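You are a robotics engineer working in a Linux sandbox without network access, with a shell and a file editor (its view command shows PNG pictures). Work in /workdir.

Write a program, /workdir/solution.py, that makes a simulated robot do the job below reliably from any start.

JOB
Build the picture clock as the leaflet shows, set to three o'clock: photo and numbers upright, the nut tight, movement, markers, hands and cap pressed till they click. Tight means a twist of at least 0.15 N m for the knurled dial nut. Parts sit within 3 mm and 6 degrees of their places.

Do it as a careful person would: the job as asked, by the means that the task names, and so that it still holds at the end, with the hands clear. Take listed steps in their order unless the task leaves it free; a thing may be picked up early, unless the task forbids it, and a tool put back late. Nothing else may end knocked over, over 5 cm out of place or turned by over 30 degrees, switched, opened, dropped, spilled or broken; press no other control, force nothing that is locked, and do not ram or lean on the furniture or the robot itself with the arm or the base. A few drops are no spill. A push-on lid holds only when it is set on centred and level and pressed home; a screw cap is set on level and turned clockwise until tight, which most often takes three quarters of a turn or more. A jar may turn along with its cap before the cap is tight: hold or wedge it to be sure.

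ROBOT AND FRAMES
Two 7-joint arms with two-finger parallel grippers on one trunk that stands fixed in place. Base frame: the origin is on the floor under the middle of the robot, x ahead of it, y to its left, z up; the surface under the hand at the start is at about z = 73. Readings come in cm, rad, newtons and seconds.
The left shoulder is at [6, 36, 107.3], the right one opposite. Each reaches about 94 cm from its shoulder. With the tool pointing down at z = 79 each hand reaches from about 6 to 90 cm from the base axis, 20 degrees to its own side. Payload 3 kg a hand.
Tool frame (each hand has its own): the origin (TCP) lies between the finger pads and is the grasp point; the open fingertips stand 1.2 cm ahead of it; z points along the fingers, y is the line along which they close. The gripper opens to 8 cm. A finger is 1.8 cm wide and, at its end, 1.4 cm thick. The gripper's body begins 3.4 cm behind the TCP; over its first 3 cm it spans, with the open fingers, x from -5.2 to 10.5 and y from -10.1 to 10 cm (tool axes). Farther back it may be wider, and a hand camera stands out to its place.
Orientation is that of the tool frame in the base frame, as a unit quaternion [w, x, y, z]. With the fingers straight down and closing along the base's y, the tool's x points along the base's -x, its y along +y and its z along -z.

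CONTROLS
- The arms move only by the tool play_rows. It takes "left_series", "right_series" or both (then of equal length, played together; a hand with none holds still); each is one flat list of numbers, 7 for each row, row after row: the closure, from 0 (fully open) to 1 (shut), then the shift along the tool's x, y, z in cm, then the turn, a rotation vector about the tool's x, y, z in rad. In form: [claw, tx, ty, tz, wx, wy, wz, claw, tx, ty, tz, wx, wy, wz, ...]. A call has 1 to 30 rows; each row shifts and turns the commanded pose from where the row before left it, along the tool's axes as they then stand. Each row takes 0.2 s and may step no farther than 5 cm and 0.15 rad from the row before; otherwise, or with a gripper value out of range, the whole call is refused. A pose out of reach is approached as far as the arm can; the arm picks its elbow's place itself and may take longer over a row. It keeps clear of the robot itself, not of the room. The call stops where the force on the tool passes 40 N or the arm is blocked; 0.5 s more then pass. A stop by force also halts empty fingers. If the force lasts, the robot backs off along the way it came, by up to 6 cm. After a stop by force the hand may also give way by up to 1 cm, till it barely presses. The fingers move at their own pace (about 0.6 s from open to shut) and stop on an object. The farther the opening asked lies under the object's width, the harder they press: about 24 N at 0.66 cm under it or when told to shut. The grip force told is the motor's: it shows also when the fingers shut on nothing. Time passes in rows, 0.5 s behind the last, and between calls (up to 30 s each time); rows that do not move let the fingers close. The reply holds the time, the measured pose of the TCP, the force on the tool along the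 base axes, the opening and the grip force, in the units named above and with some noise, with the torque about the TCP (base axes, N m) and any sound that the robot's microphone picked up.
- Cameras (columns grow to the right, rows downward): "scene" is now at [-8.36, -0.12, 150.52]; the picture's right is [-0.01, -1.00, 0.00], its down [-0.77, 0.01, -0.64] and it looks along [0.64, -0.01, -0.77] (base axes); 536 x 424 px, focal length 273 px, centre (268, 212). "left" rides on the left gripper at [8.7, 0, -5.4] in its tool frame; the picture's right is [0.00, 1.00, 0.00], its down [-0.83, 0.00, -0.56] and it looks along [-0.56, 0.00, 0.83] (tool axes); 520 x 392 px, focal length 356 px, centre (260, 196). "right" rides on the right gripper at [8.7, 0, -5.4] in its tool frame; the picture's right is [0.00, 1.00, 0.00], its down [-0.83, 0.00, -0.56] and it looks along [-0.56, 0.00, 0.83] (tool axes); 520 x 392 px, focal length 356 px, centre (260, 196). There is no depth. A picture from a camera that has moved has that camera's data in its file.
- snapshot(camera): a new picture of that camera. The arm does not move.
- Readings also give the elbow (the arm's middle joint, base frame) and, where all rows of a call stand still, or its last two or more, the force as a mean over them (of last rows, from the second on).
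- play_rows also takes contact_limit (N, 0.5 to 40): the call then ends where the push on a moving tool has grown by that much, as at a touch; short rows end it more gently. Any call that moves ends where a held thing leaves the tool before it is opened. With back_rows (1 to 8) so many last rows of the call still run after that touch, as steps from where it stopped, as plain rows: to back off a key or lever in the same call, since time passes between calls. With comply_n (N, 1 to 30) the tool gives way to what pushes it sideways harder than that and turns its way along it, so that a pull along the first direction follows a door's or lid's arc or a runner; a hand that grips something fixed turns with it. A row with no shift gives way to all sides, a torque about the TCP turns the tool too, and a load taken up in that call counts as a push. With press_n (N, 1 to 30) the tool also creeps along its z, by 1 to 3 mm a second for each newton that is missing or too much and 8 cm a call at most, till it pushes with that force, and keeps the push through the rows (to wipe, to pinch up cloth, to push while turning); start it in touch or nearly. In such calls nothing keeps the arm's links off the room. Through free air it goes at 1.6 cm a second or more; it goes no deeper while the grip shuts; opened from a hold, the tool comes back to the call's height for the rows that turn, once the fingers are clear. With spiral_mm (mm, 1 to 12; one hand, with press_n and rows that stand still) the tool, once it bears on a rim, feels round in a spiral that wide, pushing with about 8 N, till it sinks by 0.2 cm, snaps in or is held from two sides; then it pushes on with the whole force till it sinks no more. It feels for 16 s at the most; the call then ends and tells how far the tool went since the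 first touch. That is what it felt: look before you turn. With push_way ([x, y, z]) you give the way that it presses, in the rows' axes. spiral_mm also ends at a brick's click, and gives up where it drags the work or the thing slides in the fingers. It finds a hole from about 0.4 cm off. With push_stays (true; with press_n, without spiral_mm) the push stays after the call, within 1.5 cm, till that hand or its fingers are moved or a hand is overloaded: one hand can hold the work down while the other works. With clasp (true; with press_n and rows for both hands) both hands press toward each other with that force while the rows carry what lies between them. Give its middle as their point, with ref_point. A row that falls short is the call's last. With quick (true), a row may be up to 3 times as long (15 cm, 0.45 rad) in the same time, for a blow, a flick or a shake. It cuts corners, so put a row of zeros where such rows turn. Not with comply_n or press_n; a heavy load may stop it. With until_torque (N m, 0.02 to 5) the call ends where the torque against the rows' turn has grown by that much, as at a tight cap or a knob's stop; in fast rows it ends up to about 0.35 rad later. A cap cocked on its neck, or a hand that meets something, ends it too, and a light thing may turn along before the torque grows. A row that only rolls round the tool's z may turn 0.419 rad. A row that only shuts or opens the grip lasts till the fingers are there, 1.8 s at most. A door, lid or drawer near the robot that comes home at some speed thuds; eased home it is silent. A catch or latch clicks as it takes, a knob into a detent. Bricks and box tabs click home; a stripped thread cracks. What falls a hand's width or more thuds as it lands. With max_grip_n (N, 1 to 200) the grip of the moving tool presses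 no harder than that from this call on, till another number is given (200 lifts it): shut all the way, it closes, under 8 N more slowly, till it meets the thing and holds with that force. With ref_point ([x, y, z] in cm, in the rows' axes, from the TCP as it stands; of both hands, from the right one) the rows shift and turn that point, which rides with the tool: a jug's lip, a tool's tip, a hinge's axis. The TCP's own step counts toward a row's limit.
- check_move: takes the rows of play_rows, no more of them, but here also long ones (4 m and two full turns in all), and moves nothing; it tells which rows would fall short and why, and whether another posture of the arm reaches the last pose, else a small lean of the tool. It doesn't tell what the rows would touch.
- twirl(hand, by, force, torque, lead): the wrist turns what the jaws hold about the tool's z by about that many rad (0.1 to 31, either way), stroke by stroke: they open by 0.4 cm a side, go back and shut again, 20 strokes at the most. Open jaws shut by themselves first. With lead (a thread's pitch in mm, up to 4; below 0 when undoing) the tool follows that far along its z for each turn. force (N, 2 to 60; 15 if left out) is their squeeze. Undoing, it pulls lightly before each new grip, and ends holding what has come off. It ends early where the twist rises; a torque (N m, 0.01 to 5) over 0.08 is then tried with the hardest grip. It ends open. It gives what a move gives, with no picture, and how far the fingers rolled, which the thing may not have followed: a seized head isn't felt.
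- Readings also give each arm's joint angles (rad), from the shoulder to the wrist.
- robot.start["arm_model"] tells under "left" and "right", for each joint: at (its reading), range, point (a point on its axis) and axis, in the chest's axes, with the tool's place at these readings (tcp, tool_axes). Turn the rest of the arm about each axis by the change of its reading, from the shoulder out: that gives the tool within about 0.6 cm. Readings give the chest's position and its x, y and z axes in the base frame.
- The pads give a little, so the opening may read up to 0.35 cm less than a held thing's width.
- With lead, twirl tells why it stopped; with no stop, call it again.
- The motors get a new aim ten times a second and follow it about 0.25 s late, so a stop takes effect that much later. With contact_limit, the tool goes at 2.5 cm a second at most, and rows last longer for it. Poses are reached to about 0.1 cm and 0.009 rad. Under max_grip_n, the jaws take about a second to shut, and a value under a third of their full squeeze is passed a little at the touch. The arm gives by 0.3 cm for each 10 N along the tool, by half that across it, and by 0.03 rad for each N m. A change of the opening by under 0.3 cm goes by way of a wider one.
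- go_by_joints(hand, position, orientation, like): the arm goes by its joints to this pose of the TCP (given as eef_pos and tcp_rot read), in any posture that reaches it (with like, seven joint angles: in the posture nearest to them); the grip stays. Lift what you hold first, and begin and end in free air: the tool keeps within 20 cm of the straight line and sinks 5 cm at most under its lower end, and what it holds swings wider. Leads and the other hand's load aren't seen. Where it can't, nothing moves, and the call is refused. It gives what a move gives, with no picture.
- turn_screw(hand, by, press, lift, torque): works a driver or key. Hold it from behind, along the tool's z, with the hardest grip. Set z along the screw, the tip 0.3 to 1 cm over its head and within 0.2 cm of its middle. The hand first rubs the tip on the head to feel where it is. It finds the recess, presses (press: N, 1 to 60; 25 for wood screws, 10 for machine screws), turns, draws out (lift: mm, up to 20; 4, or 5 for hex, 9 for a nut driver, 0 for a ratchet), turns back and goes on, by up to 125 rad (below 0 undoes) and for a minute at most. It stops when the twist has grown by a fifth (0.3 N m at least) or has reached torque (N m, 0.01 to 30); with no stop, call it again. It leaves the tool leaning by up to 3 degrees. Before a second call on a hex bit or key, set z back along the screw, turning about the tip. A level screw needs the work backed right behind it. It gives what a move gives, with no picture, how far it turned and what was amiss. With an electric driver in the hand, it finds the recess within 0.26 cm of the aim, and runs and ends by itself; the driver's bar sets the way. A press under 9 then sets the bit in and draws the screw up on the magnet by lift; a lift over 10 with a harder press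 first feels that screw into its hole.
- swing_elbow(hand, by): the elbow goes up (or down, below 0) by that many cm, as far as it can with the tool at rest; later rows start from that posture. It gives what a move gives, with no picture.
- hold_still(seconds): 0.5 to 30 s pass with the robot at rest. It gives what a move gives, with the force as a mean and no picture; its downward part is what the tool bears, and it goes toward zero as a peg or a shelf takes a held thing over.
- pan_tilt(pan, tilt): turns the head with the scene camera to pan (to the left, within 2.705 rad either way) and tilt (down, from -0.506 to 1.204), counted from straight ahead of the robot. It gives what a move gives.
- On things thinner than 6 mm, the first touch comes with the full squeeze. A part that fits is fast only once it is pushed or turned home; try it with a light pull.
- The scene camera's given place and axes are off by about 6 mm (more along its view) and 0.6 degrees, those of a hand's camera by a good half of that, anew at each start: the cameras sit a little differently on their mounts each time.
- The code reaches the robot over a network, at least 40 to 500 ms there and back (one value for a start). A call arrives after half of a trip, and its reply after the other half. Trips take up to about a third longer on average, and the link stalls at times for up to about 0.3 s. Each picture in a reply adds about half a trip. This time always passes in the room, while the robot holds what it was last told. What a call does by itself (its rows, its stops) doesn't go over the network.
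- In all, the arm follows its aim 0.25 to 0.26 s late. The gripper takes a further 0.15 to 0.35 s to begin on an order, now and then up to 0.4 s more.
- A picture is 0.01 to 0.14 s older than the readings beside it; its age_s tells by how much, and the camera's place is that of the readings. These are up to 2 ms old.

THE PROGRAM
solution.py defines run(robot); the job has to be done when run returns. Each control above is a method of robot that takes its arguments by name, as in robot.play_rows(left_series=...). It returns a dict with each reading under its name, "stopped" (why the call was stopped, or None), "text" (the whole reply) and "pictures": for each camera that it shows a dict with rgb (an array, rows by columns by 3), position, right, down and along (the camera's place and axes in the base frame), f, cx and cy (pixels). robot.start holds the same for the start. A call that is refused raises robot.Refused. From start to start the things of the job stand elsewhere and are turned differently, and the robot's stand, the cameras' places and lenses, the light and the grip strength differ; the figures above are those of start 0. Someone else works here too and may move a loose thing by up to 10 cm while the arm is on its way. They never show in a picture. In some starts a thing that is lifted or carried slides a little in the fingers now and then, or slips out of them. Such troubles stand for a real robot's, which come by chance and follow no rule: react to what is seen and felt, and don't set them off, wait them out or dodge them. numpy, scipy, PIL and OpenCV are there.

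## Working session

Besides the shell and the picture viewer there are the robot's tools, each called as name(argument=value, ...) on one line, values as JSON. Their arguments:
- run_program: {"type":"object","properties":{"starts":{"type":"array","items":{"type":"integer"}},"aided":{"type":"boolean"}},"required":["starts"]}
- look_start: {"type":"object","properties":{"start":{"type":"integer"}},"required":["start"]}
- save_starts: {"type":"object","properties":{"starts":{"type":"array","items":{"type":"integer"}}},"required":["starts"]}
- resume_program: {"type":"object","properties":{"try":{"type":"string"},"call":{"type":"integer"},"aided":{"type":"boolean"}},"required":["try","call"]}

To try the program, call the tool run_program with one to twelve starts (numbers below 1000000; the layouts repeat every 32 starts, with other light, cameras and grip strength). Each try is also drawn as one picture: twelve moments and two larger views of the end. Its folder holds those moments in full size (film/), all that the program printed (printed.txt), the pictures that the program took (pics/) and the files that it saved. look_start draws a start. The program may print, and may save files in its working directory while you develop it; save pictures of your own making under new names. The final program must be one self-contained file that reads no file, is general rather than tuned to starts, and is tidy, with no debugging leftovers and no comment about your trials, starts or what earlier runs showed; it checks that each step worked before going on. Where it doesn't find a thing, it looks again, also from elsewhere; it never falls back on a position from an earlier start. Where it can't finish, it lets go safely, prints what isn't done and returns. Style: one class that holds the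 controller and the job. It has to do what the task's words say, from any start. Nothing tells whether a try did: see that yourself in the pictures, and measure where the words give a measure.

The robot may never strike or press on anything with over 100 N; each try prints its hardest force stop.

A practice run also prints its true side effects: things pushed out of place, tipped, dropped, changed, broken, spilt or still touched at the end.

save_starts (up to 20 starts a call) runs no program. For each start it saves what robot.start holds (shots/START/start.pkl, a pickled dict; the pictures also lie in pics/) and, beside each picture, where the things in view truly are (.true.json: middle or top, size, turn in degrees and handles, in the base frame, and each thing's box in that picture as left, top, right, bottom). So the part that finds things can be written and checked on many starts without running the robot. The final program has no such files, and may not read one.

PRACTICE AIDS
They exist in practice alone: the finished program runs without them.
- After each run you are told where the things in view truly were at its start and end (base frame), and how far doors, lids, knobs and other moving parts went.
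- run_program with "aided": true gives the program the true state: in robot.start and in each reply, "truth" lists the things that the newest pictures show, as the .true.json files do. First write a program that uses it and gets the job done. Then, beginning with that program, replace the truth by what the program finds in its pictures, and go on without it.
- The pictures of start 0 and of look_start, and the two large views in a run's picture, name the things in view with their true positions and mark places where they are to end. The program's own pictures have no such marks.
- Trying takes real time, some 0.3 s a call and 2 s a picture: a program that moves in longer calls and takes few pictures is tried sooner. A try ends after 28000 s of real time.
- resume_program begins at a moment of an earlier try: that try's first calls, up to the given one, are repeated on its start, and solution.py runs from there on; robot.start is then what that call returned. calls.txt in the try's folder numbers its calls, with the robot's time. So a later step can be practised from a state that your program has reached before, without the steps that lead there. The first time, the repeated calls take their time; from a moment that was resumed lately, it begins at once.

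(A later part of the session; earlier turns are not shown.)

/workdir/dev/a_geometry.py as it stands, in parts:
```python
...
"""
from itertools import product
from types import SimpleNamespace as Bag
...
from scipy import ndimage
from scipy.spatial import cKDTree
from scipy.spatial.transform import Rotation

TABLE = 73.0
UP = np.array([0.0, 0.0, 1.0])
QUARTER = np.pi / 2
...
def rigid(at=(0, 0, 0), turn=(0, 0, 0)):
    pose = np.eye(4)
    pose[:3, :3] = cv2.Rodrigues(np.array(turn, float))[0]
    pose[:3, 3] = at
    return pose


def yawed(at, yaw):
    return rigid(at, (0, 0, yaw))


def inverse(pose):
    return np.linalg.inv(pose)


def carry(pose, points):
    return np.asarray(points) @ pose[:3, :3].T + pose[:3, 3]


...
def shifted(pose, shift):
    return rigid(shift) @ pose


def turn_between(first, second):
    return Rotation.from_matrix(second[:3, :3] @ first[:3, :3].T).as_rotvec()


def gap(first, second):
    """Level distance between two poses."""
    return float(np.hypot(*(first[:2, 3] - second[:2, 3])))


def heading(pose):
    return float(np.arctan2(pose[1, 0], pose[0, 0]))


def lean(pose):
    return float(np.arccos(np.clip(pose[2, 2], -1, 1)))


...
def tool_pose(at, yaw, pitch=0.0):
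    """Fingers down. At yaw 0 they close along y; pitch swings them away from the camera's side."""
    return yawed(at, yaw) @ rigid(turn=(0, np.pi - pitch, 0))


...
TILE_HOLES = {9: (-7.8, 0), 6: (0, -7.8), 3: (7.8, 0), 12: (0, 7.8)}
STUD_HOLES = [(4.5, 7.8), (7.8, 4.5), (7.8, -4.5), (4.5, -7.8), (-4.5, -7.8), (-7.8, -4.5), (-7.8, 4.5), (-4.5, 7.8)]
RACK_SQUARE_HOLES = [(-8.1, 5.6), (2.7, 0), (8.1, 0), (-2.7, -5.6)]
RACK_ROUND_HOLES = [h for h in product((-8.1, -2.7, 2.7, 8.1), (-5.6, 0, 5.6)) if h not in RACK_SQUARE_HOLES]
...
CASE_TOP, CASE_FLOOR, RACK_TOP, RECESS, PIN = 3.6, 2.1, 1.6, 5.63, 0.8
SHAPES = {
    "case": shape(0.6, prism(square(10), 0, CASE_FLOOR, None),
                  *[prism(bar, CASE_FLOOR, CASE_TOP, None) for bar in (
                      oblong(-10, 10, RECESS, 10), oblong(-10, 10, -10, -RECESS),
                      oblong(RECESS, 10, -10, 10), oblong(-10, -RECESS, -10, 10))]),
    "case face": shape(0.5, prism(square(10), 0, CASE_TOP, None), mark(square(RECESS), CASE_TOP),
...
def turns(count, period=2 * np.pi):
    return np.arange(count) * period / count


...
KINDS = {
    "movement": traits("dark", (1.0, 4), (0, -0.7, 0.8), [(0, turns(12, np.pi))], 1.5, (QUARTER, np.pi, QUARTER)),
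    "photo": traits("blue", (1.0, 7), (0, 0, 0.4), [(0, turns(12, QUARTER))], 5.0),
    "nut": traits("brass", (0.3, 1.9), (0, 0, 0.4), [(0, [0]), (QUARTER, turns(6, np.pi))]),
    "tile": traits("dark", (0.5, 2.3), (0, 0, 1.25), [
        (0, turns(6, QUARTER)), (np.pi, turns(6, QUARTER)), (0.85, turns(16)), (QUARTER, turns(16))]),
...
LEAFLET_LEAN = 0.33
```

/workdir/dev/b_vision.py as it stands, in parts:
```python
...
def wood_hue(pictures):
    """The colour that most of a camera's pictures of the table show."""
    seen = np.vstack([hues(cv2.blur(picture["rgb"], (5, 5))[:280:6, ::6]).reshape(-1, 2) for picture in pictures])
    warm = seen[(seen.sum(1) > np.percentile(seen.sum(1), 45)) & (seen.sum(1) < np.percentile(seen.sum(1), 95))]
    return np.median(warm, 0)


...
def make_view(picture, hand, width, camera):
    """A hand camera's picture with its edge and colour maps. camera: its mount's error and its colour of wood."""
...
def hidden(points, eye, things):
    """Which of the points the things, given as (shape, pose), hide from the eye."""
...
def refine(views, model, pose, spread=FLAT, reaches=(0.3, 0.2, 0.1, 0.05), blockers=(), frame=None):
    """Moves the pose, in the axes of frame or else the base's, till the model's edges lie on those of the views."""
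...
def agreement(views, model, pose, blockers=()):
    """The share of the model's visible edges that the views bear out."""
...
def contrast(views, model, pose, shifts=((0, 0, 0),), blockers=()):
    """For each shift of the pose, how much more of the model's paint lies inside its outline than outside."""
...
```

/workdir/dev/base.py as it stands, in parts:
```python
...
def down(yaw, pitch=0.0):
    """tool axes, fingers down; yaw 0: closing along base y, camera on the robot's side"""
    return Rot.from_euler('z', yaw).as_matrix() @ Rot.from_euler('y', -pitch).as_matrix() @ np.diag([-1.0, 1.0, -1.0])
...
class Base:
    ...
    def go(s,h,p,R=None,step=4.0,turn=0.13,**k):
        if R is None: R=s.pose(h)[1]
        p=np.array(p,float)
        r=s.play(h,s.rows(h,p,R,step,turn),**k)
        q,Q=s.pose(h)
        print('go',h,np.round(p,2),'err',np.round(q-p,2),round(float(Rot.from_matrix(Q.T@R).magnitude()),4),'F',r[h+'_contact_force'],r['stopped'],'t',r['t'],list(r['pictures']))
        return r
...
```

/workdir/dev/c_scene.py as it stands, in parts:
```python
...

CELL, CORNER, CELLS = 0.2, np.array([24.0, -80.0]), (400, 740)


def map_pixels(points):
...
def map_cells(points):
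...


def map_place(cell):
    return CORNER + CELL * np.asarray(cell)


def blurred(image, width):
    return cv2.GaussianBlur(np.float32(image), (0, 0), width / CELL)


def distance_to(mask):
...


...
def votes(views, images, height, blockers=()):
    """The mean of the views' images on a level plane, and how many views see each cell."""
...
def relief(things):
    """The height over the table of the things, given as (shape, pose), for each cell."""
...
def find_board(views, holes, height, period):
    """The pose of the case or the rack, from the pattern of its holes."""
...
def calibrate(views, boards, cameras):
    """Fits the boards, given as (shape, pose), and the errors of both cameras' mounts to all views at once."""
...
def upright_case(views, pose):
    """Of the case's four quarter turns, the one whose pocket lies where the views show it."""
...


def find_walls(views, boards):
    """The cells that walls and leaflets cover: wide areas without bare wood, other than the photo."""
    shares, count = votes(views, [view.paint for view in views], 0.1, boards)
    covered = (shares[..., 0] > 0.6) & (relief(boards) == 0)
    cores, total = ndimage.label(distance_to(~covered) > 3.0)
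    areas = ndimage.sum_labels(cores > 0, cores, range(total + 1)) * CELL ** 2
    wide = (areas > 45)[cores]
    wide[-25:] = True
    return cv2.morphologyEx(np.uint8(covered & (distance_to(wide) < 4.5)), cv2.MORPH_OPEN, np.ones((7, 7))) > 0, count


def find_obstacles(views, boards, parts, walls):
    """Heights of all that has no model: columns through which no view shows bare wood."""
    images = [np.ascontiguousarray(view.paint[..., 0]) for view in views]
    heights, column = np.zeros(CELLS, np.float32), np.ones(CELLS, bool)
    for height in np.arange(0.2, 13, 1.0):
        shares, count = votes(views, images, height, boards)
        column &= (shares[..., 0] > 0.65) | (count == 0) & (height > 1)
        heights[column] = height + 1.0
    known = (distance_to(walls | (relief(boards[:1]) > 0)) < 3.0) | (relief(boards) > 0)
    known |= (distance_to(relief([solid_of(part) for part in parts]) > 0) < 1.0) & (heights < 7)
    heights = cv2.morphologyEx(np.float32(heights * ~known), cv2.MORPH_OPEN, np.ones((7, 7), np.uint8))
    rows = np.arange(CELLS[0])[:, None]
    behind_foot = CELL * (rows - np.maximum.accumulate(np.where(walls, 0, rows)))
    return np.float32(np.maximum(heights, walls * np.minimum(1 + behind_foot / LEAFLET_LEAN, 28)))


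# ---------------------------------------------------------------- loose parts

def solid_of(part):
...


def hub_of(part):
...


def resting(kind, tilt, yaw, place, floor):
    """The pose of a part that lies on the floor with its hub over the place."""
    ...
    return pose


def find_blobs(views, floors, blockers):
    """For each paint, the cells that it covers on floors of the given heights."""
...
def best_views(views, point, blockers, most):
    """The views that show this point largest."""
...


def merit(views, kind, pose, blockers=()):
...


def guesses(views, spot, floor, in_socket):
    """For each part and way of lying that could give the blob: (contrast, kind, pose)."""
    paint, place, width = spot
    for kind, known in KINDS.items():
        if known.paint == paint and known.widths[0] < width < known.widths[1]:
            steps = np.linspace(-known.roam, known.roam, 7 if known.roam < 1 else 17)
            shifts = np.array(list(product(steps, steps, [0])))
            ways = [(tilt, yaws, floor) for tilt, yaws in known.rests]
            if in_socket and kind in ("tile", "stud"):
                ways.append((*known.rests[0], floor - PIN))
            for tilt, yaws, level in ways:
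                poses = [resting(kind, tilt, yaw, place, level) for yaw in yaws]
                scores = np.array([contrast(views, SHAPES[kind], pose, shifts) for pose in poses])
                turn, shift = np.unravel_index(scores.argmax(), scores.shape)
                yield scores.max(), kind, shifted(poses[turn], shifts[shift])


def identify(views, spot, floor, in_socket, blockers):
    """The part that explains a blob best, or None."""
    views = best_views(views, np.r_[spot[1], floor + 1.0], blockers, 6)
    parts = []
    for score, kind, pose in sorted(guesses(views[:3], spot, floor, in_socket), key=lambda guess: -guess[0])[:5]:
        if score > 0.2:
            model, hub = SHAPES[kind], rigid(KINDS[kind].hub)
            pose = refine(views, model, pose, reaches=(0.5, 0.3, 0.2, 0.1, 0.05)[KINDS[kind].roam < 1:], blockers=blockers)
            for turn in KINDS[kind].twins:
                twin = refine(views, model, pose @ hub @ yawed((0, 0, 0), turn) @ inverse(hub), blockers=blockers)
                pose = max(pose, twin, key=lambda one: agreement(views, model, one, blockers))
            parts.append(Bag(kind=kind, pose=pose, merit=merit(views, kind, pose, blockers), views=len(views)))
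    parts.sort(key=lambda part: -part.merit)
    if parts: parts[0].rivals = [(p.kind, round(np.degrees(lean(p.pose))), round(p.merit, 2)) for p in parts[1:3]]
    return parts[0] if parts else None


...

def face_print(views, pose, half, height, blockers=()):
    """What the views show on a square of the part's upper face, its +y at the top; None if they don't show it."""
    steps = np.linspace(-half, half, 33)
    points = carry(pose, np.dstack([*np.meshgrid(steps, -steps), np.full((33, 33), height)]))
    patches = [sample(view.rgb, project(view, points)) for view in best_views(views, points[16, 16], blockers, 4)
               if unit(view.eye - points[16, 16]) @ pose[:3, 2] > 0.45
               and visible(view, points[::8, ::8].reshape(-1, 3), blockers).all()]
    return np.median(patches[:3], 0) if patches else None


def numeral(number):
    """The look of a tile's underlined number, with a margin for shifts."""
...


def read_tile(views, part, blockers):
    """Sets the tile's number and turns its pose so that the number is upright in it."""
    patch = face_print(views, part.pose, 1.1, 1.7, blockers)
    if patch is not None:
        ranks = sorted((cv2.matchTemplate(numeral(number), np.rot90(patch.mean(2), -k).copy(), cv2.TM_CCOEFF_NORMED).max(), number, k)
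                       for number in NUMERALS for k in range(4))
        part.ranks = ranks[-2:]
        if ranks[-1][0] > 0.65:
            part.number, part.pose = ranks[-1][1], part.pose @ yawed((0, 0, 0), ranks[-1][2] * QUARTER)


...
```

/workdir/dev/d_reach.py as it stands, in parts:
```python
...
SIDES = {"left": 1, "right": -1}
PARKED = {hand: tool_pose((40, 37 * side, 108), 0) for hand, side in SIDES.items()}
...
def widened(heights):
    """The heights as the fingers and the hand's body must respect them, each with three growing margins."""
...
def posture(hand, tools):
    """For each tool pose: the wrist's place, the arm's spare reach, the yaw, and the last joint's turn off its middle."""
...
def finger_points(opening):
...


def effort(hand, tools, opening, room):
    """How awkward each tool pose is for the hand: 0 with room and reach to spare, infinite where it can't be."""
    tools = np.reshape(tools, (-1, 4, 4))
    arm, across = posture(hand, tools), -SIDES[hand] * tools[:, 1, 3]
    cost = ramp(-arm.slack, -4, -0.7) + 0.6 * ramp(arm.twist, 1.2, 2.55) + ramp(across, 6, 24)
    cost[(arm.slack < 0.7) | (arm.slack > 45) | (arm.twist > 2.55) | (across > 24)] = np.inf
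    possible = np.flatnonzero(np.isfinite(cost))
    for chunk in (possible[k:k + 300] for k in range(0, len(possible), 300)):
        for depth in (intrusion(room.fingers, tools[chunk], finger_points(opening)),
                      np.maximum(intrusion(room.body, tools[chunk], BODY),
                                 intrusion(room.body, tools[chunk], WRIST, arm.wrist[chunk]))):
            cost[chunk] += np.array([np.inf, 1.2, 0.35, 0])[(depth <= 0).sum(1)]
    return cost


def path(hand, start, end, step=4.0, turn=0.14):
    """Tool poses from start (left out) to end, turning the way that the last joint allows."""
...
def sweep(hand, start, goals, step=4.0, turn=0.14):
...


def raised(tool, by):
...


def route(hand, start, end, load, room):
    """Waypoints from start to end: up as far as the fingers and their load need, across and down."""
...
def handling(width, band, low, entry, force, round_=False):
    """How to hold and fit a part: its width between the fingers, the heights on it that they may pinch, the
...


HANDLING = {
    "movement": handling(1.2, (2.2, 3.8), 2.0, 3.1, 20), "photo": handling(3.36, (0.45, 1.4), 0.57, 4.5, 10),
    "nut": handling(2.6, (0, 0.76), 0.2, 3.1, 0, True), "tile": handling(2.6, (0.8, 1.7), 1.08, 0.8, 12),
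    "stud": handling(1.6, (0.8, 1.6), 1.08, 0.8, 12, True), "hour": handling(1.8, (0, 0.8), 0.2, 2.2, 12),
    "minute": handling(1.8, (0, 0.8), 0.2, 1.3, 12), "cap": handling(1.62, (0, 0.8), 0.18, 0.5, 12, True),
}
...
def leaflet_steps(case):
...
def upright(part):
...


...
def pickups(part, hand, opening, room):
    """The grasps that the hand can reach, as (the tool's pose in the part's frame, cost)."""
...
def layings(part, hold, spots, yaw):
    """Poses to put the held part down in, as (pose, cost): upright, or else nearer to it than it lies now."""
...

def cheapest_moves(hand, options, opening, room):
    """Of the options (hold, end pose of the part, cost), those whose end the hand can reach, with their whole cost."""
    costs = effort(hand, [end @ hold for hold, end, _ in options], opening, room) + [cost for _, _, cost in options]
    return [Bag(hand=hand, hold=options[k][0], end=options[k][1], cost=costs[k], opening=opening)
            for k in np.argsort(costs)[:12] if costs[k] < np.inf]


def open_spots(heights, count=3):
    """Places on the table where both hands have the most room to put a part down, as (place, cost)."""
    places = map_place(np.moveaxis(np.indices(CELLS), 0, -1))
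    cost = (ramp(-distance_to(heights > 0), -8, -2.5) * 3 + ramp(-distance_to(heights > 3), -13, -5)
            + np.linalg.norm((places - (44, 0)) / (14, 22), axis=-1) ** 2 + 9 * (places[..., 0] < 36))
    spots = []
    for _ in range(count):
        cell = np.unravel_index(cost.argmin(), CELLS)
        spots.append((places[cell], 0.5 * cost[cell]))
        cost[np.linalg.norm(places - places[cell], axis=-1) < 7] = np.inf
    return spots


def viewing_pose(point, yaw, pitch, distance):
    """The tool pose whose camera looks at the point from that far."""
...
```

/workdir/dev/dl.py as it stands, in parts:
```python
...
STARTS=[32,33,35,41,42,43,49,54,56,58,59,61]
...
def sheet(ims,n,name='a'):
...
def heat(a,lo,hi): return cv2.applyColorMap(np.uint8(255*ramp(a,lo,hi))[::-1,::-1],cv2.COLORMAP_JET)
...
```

```bash
cd /workdir; python3 - <<'E'
s=open('dev/a_geometry.py').read()
s=s.replace("from itertools import product","import re\nfrom itertools import product").replace("from scipy.spatial import cKDTree\n","")
open('dev/a_geometry.py','w').write(s)
s=open('dev/c_scene.py').read()
a=s.index('def find_walls'); b=s.index('def find_obstacles')
s=s[:a]+'''def find_walls(views, boards):
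    """The heights of walls and leaning leaflets: wide areas without bare wood, other than the photo."""
    shares, count = votes(views, [view.paint for view in views], 0.1, boards)
    covered = (shares[..., 0] > 0.6) & (relief(boards) == 0)
    cores, total = ndimage.label(distance_to(~covered) > 3.0)
    wide = (ndimage.sum_labels(cores > 0, cores, range(total + 1)) * CELL ** 2 > 45)[cores]
    walls = cv2.morphologyEx(np.uint8(covered & (distance_to(wide) < 4.5)), cv2.MORPH_OPEN, np.ones((7, 7))) > 0
    behind_foot = PLACES[..., 0] - np.maximum.accumulate(np.where(walls, 0, PLACES[..., 0]))
    heights = np.float32(walls * np.minimum(1 + behind_foot / LEAFLET_LEAN, 28))
    near = (PLACES[:, 0, 0] > 35) & (PLACES[:, 0, 0] < 78)
    side_wall = walls[near].sum(0) > 0.7 * (count[near] > 0).sum(0) + 25
    heights[:, np.maximum.accumulate((side_wall & (PLACES[0, :, 1] < 0))[::-1])[::-1]] = 45
    heights[PLACES[..., 0] > 99] = 45
    return heights


'''+s[b:]
s=s.replace("known = (distance_to(walls | (relief","known = (distance_to((walls > 0) | (relief")
a=s.index("    rows = np.arange(CELLS[0])[:, None]\n    behind_foot = CELL"); b=s.index("# ---------------------------------------------------------------- loose parts")
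s=s[:a]+"    return np.maximum(heights, walls)\n\n\n"+s[b:]
s=s.replace("CELLS = 0.2, np.array([24.0, -80.0]), (400, 740)\n","CELLS = 0.2, np.array([24.0, -80.0]), (400, 740)\nPLACES = np.float32(CORNER + CELL * np.moveaxis(np.indices(CELLS), 0, -1))\n")
s=s.replace('''def map_place(cell):
    return CORNER + CELL * np.asarray(cell)
''','''def map_place(cell):
    return CORNER + CELL * np.asarray(cell)


def away_from(place):
    """Each cell's distance from the place."""
    return np.linalg.norm(PLACES - np.float32(place[:2]), axis=-1)
''')
s=s.replace("def guesses(views, spot, floor, in_socket):","def guesses(views, kinds, spot):")
s=s.replace('''    paint, place, width = spot
    for kind, known in KINDS.items():
        if known.paint == paint and known.widths[0] < width < known.widths[1]:''','''    for kind in kinds:
        known = KINDS[kind]
        if known.paint == spot.paint and known.widths[0] < spot.width < known.widths[1]:''')
s=s.replace("ways = [(tilt, yaws, floor) for","ways = [(tilt, yaws, spot.floor) for").replace('if in_socket and kind in','if spot.in_socket and kind in').replace("ways.append((*known.rests[0], floor - PIN))","ways.append((*known.rests[0], spot.floor - PIN))").replace("resting(kind, tilt, yaw, place, level)","resting(kind, tilt, yaw, spot.place, level)")
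s=s.replace("def identify(views, spot, floor, in_socket, blockers):","def identify(views, kinds, spot, blockers):").replace("np.r_[spot[1], floor + 1.0]","np.r_[spot.place, spot.floor + 1.0]").replace("guesses(views[:3], spot, floor, in_socket)","guesses(views[:3], kinds, spot)")
a=s.index("            parts.append(Bag(kind=kind, pose=pose, merit"); b=s.index("def face_print")
s=s[:a]+'''            parts.append(Bag(kind=kind, pose=pose, merit=merit(views, kind, pose, blockers), width=spot.width,
                             number=None, inspected=False, layings=0))
    return max(parts, key=lambda part: part.merit, default=None)


def spot_at(place, paint, width, floors, sockets):
    return Bag(place=place[:2], paint=paint, width=width, floor=TABLE + floors[map_cells(place)],
               in_socket=np.linalg.norm(sockets - place[:2], axis=1).min() < 0.9)


def find_parts(views, kinds, boards, sockets, wanted, known):
    """The loose parts of these kinds that the views show in the wanted cells, other than the known things."""
    floors, parts = relief(boards), []
    for paint, blob in find_blobs(views, floors, boards).items():
        untried = np.uint8(wanted)
        while any(KINDS[kind].paint == paint for kind in kinds):
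            taken = distance_to(relief(known + [solid_of(part) for part in parts]) > 0) < 0.3
            depth = blurred(distance_to(taken | ~blob), 0.2) * untried
            cell = np.unravel_index(depth.argmax(), CELLS)
            spot = spot_at(map_place(cell), paint, float(depth[cell]), floors, sockets)
            if spot.width < (0.3 if paint == "brass" else 0.5):
                break
            cv2.circle(untried, (int(cell[1]), int(cell[0])), round(1.5 * spot.width / CELL), 0, -1)
            if not (spot.in_socket and paint == "dark" and spot.width < 0.8):
                part = identify(views, kinds, spot, boards)
                if part and part.merit > 0.36 and not taken[map_cells(hub_of(part))]:
                    read_face(views, part, boards)
                    parts.append(part)
    return parts


def track(views, part, blockers):
    """The pose, near the part's last one, that the views bear out best."""
    model = SHAPES[part.kind]
    shifts = np.array(list(product(np.linspace(-0.6, 0.6, 9), np.linspace(-0.6, 0.6, 9), [0])))
    scores = contrast(views, model, part.pose, shifts, blockers) - 0.1 * np.linalg.norm(shifts, axis=1)
    poses = [refine(views, model, start, blockers=blockers) for start in (part.pose, shifted(part.pose, shifts[scores.argmax()]))]
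    return max(poses, key=lambda pose: merit(views, part.kind, pose, blockers))


'''+s[b:]
a=s.index("def read_tile")
s=s[:a]+'''def read_face(views, part, blockers):
    """Reads a tile's number or the photo (number 0) and turns the part's pose so that the print is upright in it."""
    if part.kind not in ("tile", "photo"):
        return
    patch = face_print(views, part.pose, *((1.1, 1.7) if part.kind == "tile" else (4.4, 0.4)), blockers)
    if patch is None:
        return
    faces = [np.rot90(patch[..., 0], -turn).copy() for turn in range(4)]
    if part.kind == "tile":
        score, number, turn = max((cv2.matchTemplate(numeral(number), face, cv2.TM_CCOEFF_NORMED).max() - 0.7, number, turn)
                                  for number in NUMERALS for turn, face in enumerate(faces))
    else:
        score, number, turn = max((np.log(face[:10].mean() / face[-10:].mean()) - 0.15, 0, turn) for turn, face in enumerate(faces))
    if score > 0:
        part.number, part.pose = number, part.pose @ yawed((0, 0, 0), turn * QUARTER)
'''
open('dev/c_scene.py','w').write(s)
s=open('dev/d_reach.py').read()
s=s.replace("    places = map_place(np.moveaxis(np.indices(CELLS), 0, -1))\n","").replace("np.linalg.norm((places - (44, 0)) / (14, 22), axis=-1) ** 2 + 9 * (places[..., 0] < 36))","np.linalg.norm((PLACES - (44, 0)) / (14, 22), axis=-1) ** 2 + 9 * (PLACES[..., 0] < 36))").replace("spots.append((places[cell],","spots.append((map_place(cell),").replace("cost[np.linalg.norm(places - places[cell], axis=-1) < 7]","cost[away_from(map_place(cell)) < 7]")
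open('dev/d_reach.py','w').write(s)
E
cat > dev/e_job.py <<'E'


# ---------------------------------------------------------------- the robot at work

SURVEY = [(x, y, yaw, pitch) for x, yaw, pitch, ys in (
    (58, -0.7, -0.05, (-28, -18, -8, 2)), (58, 0.7, -0.05, (-2, -12, -22, -32)), (36, 0, -0.2, (-32, -21, -10, 1))) for y in ys]
NUT_TORQUE = 0.25


class ClockBuilder:
    """Moves the arms, keeps track of the parts and works through the leaflet's steps.

    A step that goes wrong raises RuntimeError; the hand is then freed and the step is tried afresh.
    """

    def __init__(self, robot):
        self.robot, self.reading = robot, robot.start
        self.closure = dict.fromkeys(SIDES, 0.0)
        self.hand = "right"
        self.cameras = {}
        self.case = self.rack = self.walls = self.obstacles = self.held = None
        self.loose, self.fitted, self.leads, self.steps = [], [], [], []
        self.clicks = 0

    # -------- arms

    def tool(self, hand=None):
        hand = hand or self.hand
        turn = Rotation.from_quat(np.roll(self.reading[f"{hand}_tcp_rot"], -1)).as_rotvec()
        return rigid(self.reading[f"{hand}_eef_pos"], turn)

    def width(self):
        return self.reading[f"{self.hand}_width"]

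    def note(self, reply):
        """Keeps a reply's readings and counts the clicks heard. True if nothing stopped the call."""
        self.reading = reply
        words = re.findall("[a-z]+", reply["text"])
        self.clicks += words.count("snap") - words.count("pop")
        return not reply["stopped"]

    def series(self, hand, poses):
        """The argument of play_rows that leads through the poses."""
        steps = [inverse(first) @ second for first, second in zip(poses, poses[1:])]
        rows = [(self.closure[hand], *step[:3, 3], *turn_between(np.eye(4), step)) for step in steps]
        return {f"{hand}_series": [float(value) for row in rows for value in row]}

    def play(self, poses, **options):
        """Plays the hand through the poses. True if it got to the last one."""
        for first in range(0, len(poses) - 1, 30):
            done = self.note(self.robot.play_rows(**self.series(self.hand, poses[first:first + 31]), **options))
            if self.held and self.width() < 0.6 * HANDLING[self.held.part.kind].width:
                self.leads += [self.tool()[:3, 3], poses[first][:3, 3]]
                self.held = None
                raise RuntimeError("the part slipped out of the fingers")
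            if not done:
                return False
        return True

    def move(self, goals, step=4.0):
        """Moves through free air, coming to rest at each goal."""
        poses = [self.tool()]
        for goal in goals:
            if goal is goals[-1] or np.abs(goal - poses[-1]).max() > 0.01:
                poses += path(self.hand, poses[-1], goal, step) + [goal]
        if not self.play(poses):
            raise RuntimeError(f"the arm was stopped: {self.reading['stopped']}")
        if np.linalg.norm(self.tool()[:3, 3] - goals[-1][:3, 3]) > 1.0:
            raise RuntimeError("the arm fell short")

    def settle(self, goal):
        """Makes up for the arm's friction with a few small corrections."""
        for _ in range(3):
            if np.abs(goal - self.tool())[:3, 3].max() > 0.04 or np.linalg.norm(turn_between(self.tool(), goal)) > 0.005:
                self.move([goal], 1.5)

    def creep(self, goal, limit, step=0.25):
        """Goes slowly toward the goal. False if a touch of limit newtons came first."""
        return self.play(sweep(self.hand, self.tool(), [goal, goal], step), contact_limit=limit)

    def grip(self, width):
        self.closure[self.hand] = 1 - width / 8
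        self.play([self.tool()] * 2)

    def rise(self, by):
        self.move([raised(self.tool(), min(by, 1.5)), raised(self.tool(), by)][by <= 1.5:], 1.5)

    def travel(self, goal, opening=None):
        """Takes the hand and its load to the goal, over all that stands between."""
        load = finger_points(max(self.width(), opening or 0))
        if self.held:
            load = np.vstack([load, carry(self.held.pose, SHAPES[self.held.part.kind].points)])
        waypoints = route(self.hand, self.tool(), goal, load, self.room())
        if opening:
            self.closure[self.hand] = 1 - opening / 8
        self.move(waypoints, 3.0 if self.held else 4.0)

    def use(self, hand):
        """Makes this the working hand; the other one goes out of its way."""
        for self.hand in SIDES:
            if self.hand != hand and gap(self.tool(), PARKED[self.hand]) > 2:
                self.travel(PARKED[self.hand])
        self.hand = hand

    def within_reach(self, hand, goals):
        self.use(hand)
        poses = sweep(hand, self.tool(), goals, 100, 1.0)
        return "every row is in reach" in self.robot.check_move(**self.series(hand, poses))["text"]

    # -------- what stands where

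    def boards(self):
        """What parts can lie on."""
        photo = [(SHAPES["photo"], self.case @ step.seat) for step in self.fitted if step.kind == "photo"]
        return [(SHAPES["case"], self.case), (SHAPES["rack"], self.rack)] + photo

    def built(self):
        return [(SHAPES[step.kind], self.case @ step.seat) for step in self.fitted]

    def solids(self, without=None):
        return (self.boards()[:2] + self.built() + [(SHAPES["hanger"], self.case)]
                + [solid_of(part) for part in self.loose if part is not without])

    def heights(self, without=None):
        return np.maximum(self.obstacles, relief(self.solids(without)))

    def room(self, without=None):
        return widened(self.heights(without))

    def sockets(self):
        return np.vstack([carry(pose, np.c_[holes, np.zeros(len(holes))])[:, :2] for pose, holes in (
            (self.case, [*TILE_HOLES.values(), *STUD_HOLES]), (self.rack, RACK_ROUND_HOLES + RACK_SQUARE_HOLES))])

    def kinds_left(self):
        return list(dict.fromkeys(step.kind for step in self.steps[len(self.fitted):]))

    def forget(self, part):
        self.loose = [other for other in self.loose if other is not part]

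    # -------- looking

    def picture(self, hand):
        return self.robot.snapshot(camera=hand)["pictures"][hand]

    def look(self):
        return make_view(self.picture(self.hand), self.hand, self.width(), self.cameras[self.hand])

    def look_at(self, point, earlier=(), distance=27):
        """A view of the point from the best place within reach, away from the earlier views' places."""
        tools = np.array([viewing_pose(point, yaw, pitch, distance) for yaw in turns(12) for pitch in (-0.4, -0.15, 0.15, 0.45)])
        eyes = (tools @ MOUNT)[:, :3, 3]
        cost = (np.tile([0, 0.2, 0.6, 1.2], 12) + 10 * (tools[:, 0, 3] > 78)
                + [5 * hidden(point[None], eye, self.boards())[0] for eye in eyes]
                + sum(3 * np.exp(-((eyes - view.eye) ** 2).sum(1) / 100) for view in earlier))
        room, options = self.room(), []
        for hand in SIDES:
            turn = np.abs(posture(hand, tools).yaw - posture(hand, self.tool(hand)[None]).yaw)
            total = cost + effort(hand, tools, 8, room) + 0.15 * turn + 0.5 * (hand != self.hand)
            options += [(total[k], hand, k) for k in np.flatnonzero(np.isfinite(total))]
        for _, hand, k in sorted(options)[:5]:
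            if self.within_reach(hand, [tools[k]]):
                self.travel(tools[k], 8)
                return [self.look()]
        return []

    def scan(self):
        """Both hands take pictures of the table from well above it."""
        pictures = {hand: [] for hand in SIDES}
        self.closure = dict.fromkeys(SIDES, 0.0)
        for x, y, yaw, pitch in SURVEY:
            goals = {"left": tool_pose((0, 0, 0), yaw, pitch), "right": tool_pose((0, 0, 0), yaw or min(0, y / 64), pitch)}
            ways = {hand: sweep(hand, self.tool(hand), [shifted(goal, (x, y + 42 * (hand == "left"), 105) - (goal @ MOUNT)[:3, 3])], 4.5)
                    for hand, goal in goals.items()}
            rows, series = max(map(len, ways.values())) + 1, {}
            for hand, poses in ways.items():
                series.update(self.series(hand, poses + poses[-1:] * (rows - len(poses))))
            if not self.note(self.robot.play_rows(**series)):
                raise RuntimeError(f"the arms were stopped: {self.reading['stopped']}")
            for hand in SIDES:
                pictures[hand].append(self.picture(hand))
        for hand in SIDES:
            self.cameras.setdefault(hand, Bag(fault=np.eye(4), wood=wood_hue(pictures[hand])))
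        return [make_view(picture, hand, 8, self.cameras[hand]) for hand in SIDES for picture in pictures[hand]]

    def find_boards(self, views):
        case = find_board(views, [*TILE_HOLES.values(), *STUD_HOLES], CASE_TOP, QUARTER)
        rack = find_board(views, RACK_ROUND_HOLES + RACK_SQUARE_HOLES, RACK_TOP, np.pi)
        case, rack = calibrate(views, [(SHAPES["case face"], case), (SHAPES["rack"], rack)], self.cameras)
        if agreement(views, SHAPES["case face"], case) < 0.3:
            raise RuntimeError("the case was not found")
        self.case = upright_case(views, case)
        self.rack = max(rack, rack @ yawed((0, 0, 0), np.pi), key=lambda pose: agreement(views, SHAPES["rack"], pose))
        self.steps = leaflet_steps(self.case)

    def survey(self):
        """Maps the table: the case, the rack, what is in the way, and the loose parts."""
        if self.obstacles is not None:
            self.use(None)
            self.hand = "right"
        views = self.scan()
        if self.case is None:
            self.find_boards(views)
        self.walls = find_walls(views, self.boards())
        self.obstacles = np.maximum(self.walls, 10 * (PLACES[..., 0] > 30), dtype=np.float32)
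        unseen = ((distance_to(self.walls > 0) > 2) & (relief(self.boards()) == 0)
                  & (np.abs(PLACES - (63, -11)) < (32, 61)).all(-1))
        for _ in range(4):
            unseen &= votes(views, [view.free for view in views], 0.8, self.boards())[1] < 2
            need = blurred(unseen, 4.0) * unseen
            if need.max() < 0.04:
                break
            place = map_place(np.unravel_index(need.argmax(), CELLS))
            views += self.look_at(np.r_[place, TABLE + 0.8], views)
            unseen &= away_from(place) > 7
        self.walls = find_walls(views, self.boards())
        self.take_stock(views, np.ones(CELLS, bool) if self.fitted else relief(self.boards()[:1]) == 0)
        self.obstacles = find_obstacles(views, self.boards(), self.loose, self.walls)

    def take_stock(self, views, wanted):
        """Brings the list of loose parts up to date for the wanted cells."""
        boards, wanted = self.boards(), wanted & (distance_to(self.walls > 0) > 1.0)
        for part in self.loose:
            shown = best_views(views, hub_of(part), boards, 4)
            if shown and wanted[map_cells(hub_of(part))] and merit(shown, part.kind, part.pose, boards) < 0.3:
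                self.forget(part)
        known = self.built()[2 * (len(self.fitted) > 1):] + [(SHAPES["hanger"], self.case)] + [solid_of(part) for part in self.loose]
        self.loose += find_parts(views, self.kinds_left(), boards, self.sockets(), wanted, known)

    def search(self, place):
        """Looks from two sides for parts around the place."""
        point, views = np.r_[place[:2], TABLE + 0.8 + relief(self.boards())[map_cells(place)]], []
        for _ in range(2):
            views += self.look_at(point, views)
        if views:
            self.take_stock(views, away_from(place) < 16)

    def check_case(self, view, play):
        """Follows the case, which may have shifted by about play."""
        blockers = self.built() + ([(SHAPES[self.held.part.kind], view.tool @ self.held.pose)] if self.held else [])
        pose = refine([view], SHAPES["case face"], self.case, (play, play, 0, 0, 0, play / 10), (2 * play, play, 0.1, 0.05), blockers)
        if agreement([view], SHAPES["case face"], pose, blockers) < 0.2:
            raise RuntimeError("the case is not where it was")
        self.case = pose

    def check_hold(self, view):
        """Measures how the part sits in the fingers, where it may have slid or swung."""
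        kind, start = self.held.part.kind, view.tool @ self.held.pose
        model = SHAPES[kind]
        pinch = view.tool @ rigid(carry(self.held.pose, np.mean(HANDLING[kind].band) * UP))
        firm = refine([view], model, start, (0.06, 0.05, 0.04, 0.01, 0.015, 0.04), (0.15, 0.1, 0.05), frame=pinch)
        slid = [refine([view], model, pinch @ rigid((0, 0, drop), (0, swing, 0)) @ inverse(pinch) @ start,
                       (0.15, 0.05, 0.25, 0.02, 0.15, 0.15), (0.25, 0.15, 0.1, 0.05), frame=pinch)
                for drop in (0, 0.35) for swing in (-0.3, 0, 0.3)]
        best = max([firm] + slid, key=lambda pose: agreement([view], model, pose) + 0.06 * (pose is firm))
        self.held.pose = inverse(view.tool) @ best

    # -------- choosing a part and a way to move it

    def candidates(self, step):
        """The loose parts that are, or on a closer look may be, the step's part; the likeliest first."""
        def doubt(part):
            if part.kind == step.kind and part.number in (step.number, None):
                return (part.number != step.number) + 0.5 * (not upright(part)) + (part.merit < 0.44)
            return 3 - part.merit if KINDS[part.kind].paint == KINDS[step.kind].paint and not part.inspected else np.inf

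        near = [part for part in self.loose if doubt(part) < np.inf]
        return sorted(near, key=lambda part: (doubt(part), -part.layings, part.pose[1, 3]))

    def moves(self, part, step):
        """Ways to bring the part to its seat, or else nearer to that by putting it down afresh; the best first."""
        how, heights = HANDLING[part.kind], self.heights(part)
        room, spots, seat = widened(heights), open_spots(heights), self.case @ step.seat
        seats = [seat @ yawed((0, 0, 0), turn) for turn in turns(24 if how.round else 1)]
        ready = part.kind == step.kind and part.number == step.number and upright(part)
        afresh = min((cost for hand in SIDES for _, cost in pickups(Bag(kind=step.kind, pose=seat), hand, how.width + 1, room)), default=9)
        moves = []
        for opening, tight in ((how.width + 1.2, 0), (how.width + 0.5, 1.5)):
            for hand in SIDES:
                holds = sorted(pickups(part, hand, opening, room), key=lambda pickup: pickup[1])
                direct = [(hold, end, cost + tight) for hold, cost in holds for end in seats if ready]
                aside = [(hold, end, cost + tight + more + afresh + 1.2 + 2 * part.layings * ready)
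                         for hold, cost in holds[:8 if ready else None] for end, more in layings(part, hold, spots, heading(seat))]
                for options, final in ((direct, True), (aside, False)):
                    moves += [Bag(final=final, **vars(move)) for move in cheapest_moves(hand, options, how.width + 0.8, room, opening)]
            if moves:
                break
        return sorted(moves, key=lambda move: move.cost)

    def choose(self, step):
        """The part to take and the move for it. Looks again, nearby and then all over, while there is none."""
        surveyed = False
        while True:
            parts = self.candidates(step)
            if self.leads:
                self.search(self.leads.pop(0))
                if any(part.kind == step.kind and not any(part is old for old in parts) for part in self.loose):
                    self.leads = []
                continue
            for part in parts:
                for move in self.moves(part, step)[:30:3]:
                    grasp, end = part.pose @ move.hold, move.end @ move.hold
                    if self.within_reach(move.hand, [raised(grasp, 7), grasp, raised(grasp, 7), raised(end, 6), end]):
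                        return part, move
            if surveyed:
                raise LookupError("its part is not to be found within reach")
            self.survey()
            surveyed = True

    # -------- handling a part

    def inspect(self, part, move):
        """Comes down over the part and looks at it twice. True if it is what it seemed and lies as it did."""
        before, number, views, blockers = part.pose, part.number, [], self.solids(part)
        self.travel(raised(part.pose @ move.hold, 7), move.opening)
        for height in (7, 2.6):
            reached = not views or self.creep(raised(part.pose @ move.hold, height), 5, 0.5)
            views.append(self.look())
            part.pose = track(views, part, blockers)
            part.merit = merit(views[-1:], part.kind, part.pose, blockers)
            if part.merit < 0.28 or not reached:
                self.forget(part)
                self.leads.append(hub_of(part))
                raise RuntimeError("the part is not where it was")
        spot = spot_at(hub_of(part), KINDS[part.kind].paint, part.width, relief(self.boards()), self.sockets())
        other = identify(views, self.kinds_left(), spot, blockers) if part.kind not in ("movement", "photo") else None
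        same = (not other or other.merit < merit(views, part.kind, part.pose, blockers) + 0.02 or other.kind == part.kind
                and abs(lean(other.pose) - lean(part.pose)) < 0.2 and abs(other.pose[2, 3] - part.pose[2, 3]) < 0.3)
        if not same:
            part.kind, part.pose, part.merit, part.number = other.kind, other.pose, other.merit, None
        read_face(views, part, blockers)
        part.inspected = True
        return same and part.number == number and np.linalg.norm(turn_between(before, part.pose)) < 0.3

    def pick(self, part, move):
        goal, how = part.pose @ move.hold, HANDLING[part.kind]
        self.settle(raised(goal, 2.6))
        self.creep(goal, 4, 0.3)
        if self.tool()[2, 3] - goal[2, 3] < 0.25:
            self.settle(goal)
            self.grip(0)
        self.forget(part)
        if not -0.4 < self.width() - how.width < 0.25:
            self.leads.append(hub_of(part))
            if self.width() > 0.3:
                self.grip(move.opening)
            raise RuntimeError("the fingers did not get the part")
        pose = inverse(self.tool()) @ part.pose
        self.held = Bag(part=part, pose=shifted(pose, (0, -carry(pose, np.mean(how.band) * UP)[1], 0)))
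        self.rise(2.5)

    def holding_at(self, pose):
        """The tool pose that puts the held part at this pose."""
        return pose @ inverse(self.held.pose)

    def release(self):
        width, self.held = self.width(), None
        self.grip(width + 0.9)

    def lay(self, end):
        """Puts the held part down on the table in that pose."""
        part = self.held.part
        self.travel(self.holding_at(raised(end, 2.5)))
        self.check_hold(self.look())
        goal = self.holding_at(end)
        if effort(self.hand, raised(goal, 0.3), self.width(), self.room())[0] == np.inf:
            goal = shifted(self.tool(), (0, 0, goal[2, 3] - self.tool()[2, 3]))
        self.settle(raised(goal, 1.0))
        if not self.creep(raised(goal, -0.4), 2, 0.15):
            self.move([raised(self.tool(), max(0, 0.03 * (self.reading[f"{self.hand}_contact_force"][2] - 1)))])
        part.pose, part.layings = self.tool() @ self.held.pose, part.layings + 1
        self.release()
        self.rise(5)
        if lean(part.pose) < 0.25:
            part.pose = resting(part.kind, 0, heading(part.pose), hub_of(part), TABLE)
            self.loose.append(part)
        else:
            self.leads.append(hub_of(part))

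    def press(self, force):
        """Pushes straight down, feeling round for the hole."""
        tool = self.tool()
        self.play([tool] * 4, press_n=force, spiral_mm=3, push_way=[float(value) for value in -tool[2, :3]])

    def push_home(self, step):
        """Lowers the held part into its seat. True once it has clicked or, if it has no catch, is down."""
        def above_seat():
            return (self.tool() @ self.held.pose)[2, 3] - (self.case @ step.seat)[2, 3]

        clicks = self.clicks
        for _ in range(4):
            before = above_seat()
            self.creep(raised(self.tool(), -before - 0.4), 3)
            if step.kind == "nut" and above_seat() < 0.72:
                return True
            if self.clicks <= clicks:
                self.press(HANDLING[step.kind].force)
            if self.clicks > clicks or step.kind == "photo" and above_seat() < 0.3:
                return True
            if above_seat() > max(before - 0.1, 0.3):
                break
        return False

    def insert(self, step, end):
        """Takes the held part to its seat and presses it home."""
        entry, seat = HANDLING[step.kind].entry, inverse(self.case) @ end
        self.travel(self.holding_at(raised(end, entry + 4)))
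        for play in (0.3, 0.1, 0.1, 0.1):
            view = self.look()
            self.check_hold(view)
            self.check_case(view, play)
            goal = self.holding_at(self.case @ seat)
            if effort(self.hand, raised(goal, 0.05), self.width(), self.room(), True)[0] == np.inf:
                raise RuntimeError("the part has shifted too far in the fingers")
            self.settle(raised(goal, entry + 0.7))
            if play < 0.3:
                if self.push_home(step):
                    return self.release()
                self.rise(goal[2, 3] + entry + 0.7 - self.tool()[2, 3])
        raise RuntimeError("the part would not go into its seat")

    def tighten(self, step):
        """Turns the nut down its thread till it is tight."""
        axis = (self.case @ step.seat)[:3, 3] + 1.7 * UP
        room, yaws = self.room(), turns(24)
        costs = effort(self.hand, [tool_pose(axis + 0.7 * UP, yaw) for yaw in yaws], 3.6, room)
        yaw = yaws[np.argmin(sum(np.roll(np.minimum(costs, 50), k) for k in range(-5, 6)))]
        for _ in range(8):
            self.settle(tool_pose(axis, yaw))
            self.note(self.robot.twirl(hand=self.hand, by=12.6, force=25, torque=NUT_TORQUE, lead=1))
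            self.closure[self.hand] = 1 - self.width() / 8
            if "torque" in (self.reading["stopped"] or ""):
                return
        raise RuntimeError("the nut would not tighten")

    def verify(self, step):
        """Looks whether the part sits in its seat."""
        self.rise(6)
        view = self.look()
        self.fitted.append(step)
        self.check_case(view, 0.15)
        self.fitted.pop()
        seat, model, blockers = self.case @ step.seat, SHAPES[step.kind], self.boards()[:1] + self.built()
        pose = refine([view], model, seat, (0.03, 0.03, 0.3, 0.01, 0.01, 0.2), (0.25, 0.15, 0.1, 0.05), blockers, seat)
        if agreement([view], model, pose, blockers) < 0.25 or abs(pose[2, 3] - seat[2, 3]) > 0.25 or abs(turn_between(seat, pose)[2]) > 0.08:
            self.leads.append(seat[:3, 3])
            raise RuntimeError("the part does not sit right")

    # -------- the job

    def attempt(self, step):
        """One go at the step: it ends with the part fitted, or better placed or better known for the next go."""
        part, move = self.choose(step)
        if not self.inspect(part, move) or part.kind != step.kind or part.number not in (None, step.number):
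            return self.rise(4)
        self.pick(part, move)
        if not move.final:
            return self.lay(move.end)
        self.insert(step, move.end)
        if step.kind == "nut":
            self.tighten(step)
        self.verify(step)
        self.fitted.append(step)

    def free_hand(self):
        """Lifts the hand clear and puts down what it holds."""
        self.rise(max(1.0, TABLE + 11 - self.tool()[2, 3]))
        if self.held:
            part, hold, heights = self.held.part, inverse(self.held.pose), self.heights()
            part.pose = self.tool() @ self.held.pose
            options = [(hold, end, cost) for end, cost in layings(part, hold, open_spots(heights), heading(part.pose))]
            moves = cheapest_moves(self.hand, options, self.width() + 0.8, widened(heights), 0)
            self.lay(moves[0].end if moves else shifted(part.pose, np.r_[open_spots(heights)[0][0], TABLE + 2] - hub_of(part)))

    def persist(self, action, done, tries):
        """Repeats the action till done() holds, freeing the hand after each setback."""
        trouble = False
        for _ in range(tries):
            try:
                if trouble:
                    self.free_hand()
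                    trouble = False
                action()
            except (RuntimeError, self.robot.Refused) as error:
                trouble = True
                print("Setback:", error)
            if done():
                return
        raise LookupError("it failed too often")

    def build(self):
        try:
            self.persist(self.survey, lambda: self.obstacles is not None, 3)
            for count, step in enumerate(self.steps):
                self.persist(lambda: self.attempt(step), lambda: len(self.fitted) > count, 14)
            print("The clock is built and set to three o'clock.")
        except LookupError as error:
            left = [step.name for step in self.steps[len(self.fitted):]] or ["the whole clock"]
            print(f"Gave up on {left[0]}: {error}. Not done: {', '.join(left)}.")
        if self.obstacles is not None:
            self.free_hand()
            self.use(None)


def run(robot):
    ClockBuilder(robot).build()
E
python3 - <<'E'
s=open('/workdir/dev/d_reach.py').read()
s=s.replace('''def cheapest_moves(hand, options, opening, room):
    """Of the options (hold, end pose of the part, cost), those whose end the hand can reach, with their whole cost."""
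    costs = effort(hand, [end @ hold for hold, end, _ in options], opening, room)''','''def cheapest_moves(hand, options, release, room, opening):
    """Of the options (hold, end pose of the part, cost), those whose end the hand can reach, with their whole cost."""
    costs = effort(hand, [end @ hold for hold, end, _ in options], release, room)''')
s=s.replace("def effort(hand, tools, opening, room):","def effort(hand, tools, opening, room, lenient=False):")
s=s.replace("cost[(arm.slack < 0.7) | (arm.slack > 45) | (arm.twist > 2.55) | (across > 24)] = np.inf","cost[(arm.slack < 0.7 - lenient) | (arm.slack > 45) | (arm.twist > 2.55 + 0.25 * lenient) | (across > 24 + lenient)] = np.inf")
s=s.replace('"nut": handling(2.6, (0, 0.76), 0.2, 3.1, 0, True)','"nut": handling(2.6, (0, 0.76), 0.2, 3.1, 5, True)')
open('/workdir/dev/d_reach.py','w').write(s)
E
cat > dev/q10.py <<'E'
exec(open('/workdir/dev/dl.py').read())
np.set_printoptions(legacy='1.25')
ims=[]
for s in list(map(int,sys.argv[1:])) or STARTS:
    V,T,cams,case,rack=boards(s); t0=time.time()
    b=ClockBuilder(Bag(start={})); b.case,b.rack=case,rack; b.steps=leaflet_steps(case); f=f'/workdir/v/st{s}.pkl'
    if os.path.exists(f): b.walls,b.obstacles,b.loose=pickle.load(open(f,'rb'))
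    else:
        b.walls=find_walls(V,b.boards()); b.take_stock(V,relief(b.boards()[:1])==0); b.obstacles=find_obstacles(V,b.boards(),b.loose,b.walls)
        pickle.dump((b.walls,b.obstacles,b.loose),open(f,'wb'))
    del V
    ims.append(heat(b.heights(),0,14)); o=[]; t1=time.time()
    for st in b.steps:
        C=b.candidates(st)
        if not C or C[0].kind!=st.kind: o.append(st.name+':none'); b.fitted.append(st); continue
        p=C[0]; txt=st.name[:3]+st.name[-2:].strip()+':'
        for k in range(4):
            M=b.moves(p,st)
            if not M: txt+='FAIL'; break
            m=M[0]; g=p.pose@m.hold; e=m.end@m.hold
            pit=lambda t: round(np.degrees(np.arcsin(t[2,0])))
            txt+=f"{m.hand[0]}{m.cost:.1f}"+(f"({pit(g)},{pit(e)})" if pit(g) or pit(e) else '')+('' if m.final else f'>{round(np.degrees(lean(m.end)))}>')
            if m.final: break
            p.pose=m.end if lean(m.end)<.01 else resting(p.kind,0 if lean(m.end)<.3 else QUARTER if lean(m.end)>1.3 else 1.1 if p.kind=='stud' else .85,heading(m.end),m.end[:2,3],TABLE); p.layings+=1
            if upright(p): p.number=st.number
        o.append(txt); b.forget(p); b.fitted.append(st)
    print(s,round(t1-t0),round(time.time()-t1),*o,flush=True)
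sheet(ims,2,'a' if sys.argv[1]=='42' else 'b')
E
(timeout 570 python3 dev/q10.py 42 49 43 54 > v/o1.txt 2>&1 & timeout 570 python3 dev/q10.py 32 58 61 41 > v/o2.txt 2>&1; wait); cat v/o1.txt v/o2.txt | cut -c1-700
```

```text
42 31 33 movnt:FAIL photo:FAIL nutut:r0.1 til9:l1.5(11,11) til6:r0.2 til3:l5.5(9,49)>9>l0.0 til12:l2.4>0>l0.3 stu1:l0.1 stu2:l0.2 stu3:l0.1 stu4:l0.5 stu5:l0.1 stu6:l0.5 stu7:l0.4 stud 8:none hound:r0.7 minnd:r0.8 capap:r0.7
49 29 33 movnt:FAIL photo:FAIL nutut:r0.1 til9:l0.3 til6:l1.4(-11,-11) til3:FAIL til12:r1.4(-11,-11) stu1:r0.8 stu2:l0.4 stu3:l1.5 stu4:l0.2 stu5:l0.5 stu6:l0.1 stu7:l1.7(-11,-11) stu8:l3.2(23,23) hound:FAIL minnd:r0.3 capap:r0.0
43 26 33 movnt:r0.6 photo:r4.7(-29,-29)>0>r0.4 nutut:r0.9 til9:r0.3 til6:l3.2>0>r0.0 til3:FAIL til12:r0.8 stu1:r0.1 stu2:r0.1 stu3:r0.5 stu4:r0.1 stu5:r0.5 stu6:r0.3 stu7:l3.0>0>r0.1 stud 8:none hound:r0.4 minnd:r0.2 capap:r2.4(-29,-29)
54 23 32 movnt:r0.0 photo:FAIL nutut:r0.1 til9:l0.6 til6:l3.9(23,23) til3:l2.5(-5,44)>0>r0.1 til12:l0.4 stu1:r0.1 stu2:r0.1 stu3:r0.1 stu4:l0.8 stu5:l0.1 stu6:l0.1 stu7:l0.1 stud 8:none hound:FAIL minnd:r0.5 capap:r0.0
32 33 30 movnt:FAIL photo:r5.7(23,23) nutut:r0.1 til9:l4.2 til6:l1.1 til3:l0.0 til12:l0.2 stu1:l1.0 stu2:l2.3(-11,-11) stu3:l0.3 stu4:r1.6 stu5:l1.0 stu6:l0.9 stu7:l0.1 stu8:l0.1 hound:r2.0>0>l0.2 minnd:r0.0 capap:r0.0
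58 23 32 movnt:r0.5 photo:FAIL nut:none til9:r0.8 til6:l2.4(-11,-11) til3:FAIL til12:r0.1 stu1:r0.7 stu2:r0.1 stu3:r0.1 stu4:r0.5 stu5:r0.1 stu6:r3.3(-11,-11) stu7:r0.1 stu8:r2.4(-14,49)>0>r0.1 hound:r0.4 minnd:r0.4 capap:r0.0
61 21 34 movnt:r0.0 photo:FAIL nutut:r0.1 til9:r0.4 til6:l0.3 til3:r9.6(-28,52)>100>l7.0(9,-26)>54>r5.4(5,45)>9>l1.3 til12:l1.3(-11,-11) stu1:r0.1 stu2:r0.4 stu3:r0.6 stu4:l1.8>0>r0.5 stu5:l0.1 stu6:l0.8 stu7:l0.1 stud 8:none hound:r0.7 minnd:r0.2 capap:r0.0
41 29 33 movnt:r0.2 photo:r1.7(-20,-20) nutut:r0.4 til9:r0.0 til6:r2.7(-20,-20) til3:l2.9(23,23)>0>r0.0 til12:r1.9 stu1:r0.1 stu2:r0.1 stu3:r0.5 stu4:r0.1 stu5:r0.3 stu6:l0.7 stu7:FAIL stu8:l1.3 hound:r6.1(-29,-29) minnd:r0.2 capap:r0.0
```

```bash
cd /workdir; python3 -c "
import cv2,numpy as np
cv2.imwrite('v/a.png',np.vstack([cv2.imread('v/a.png'),cv2.imread('v/b.png')]))"
```

```text
(no output)
```

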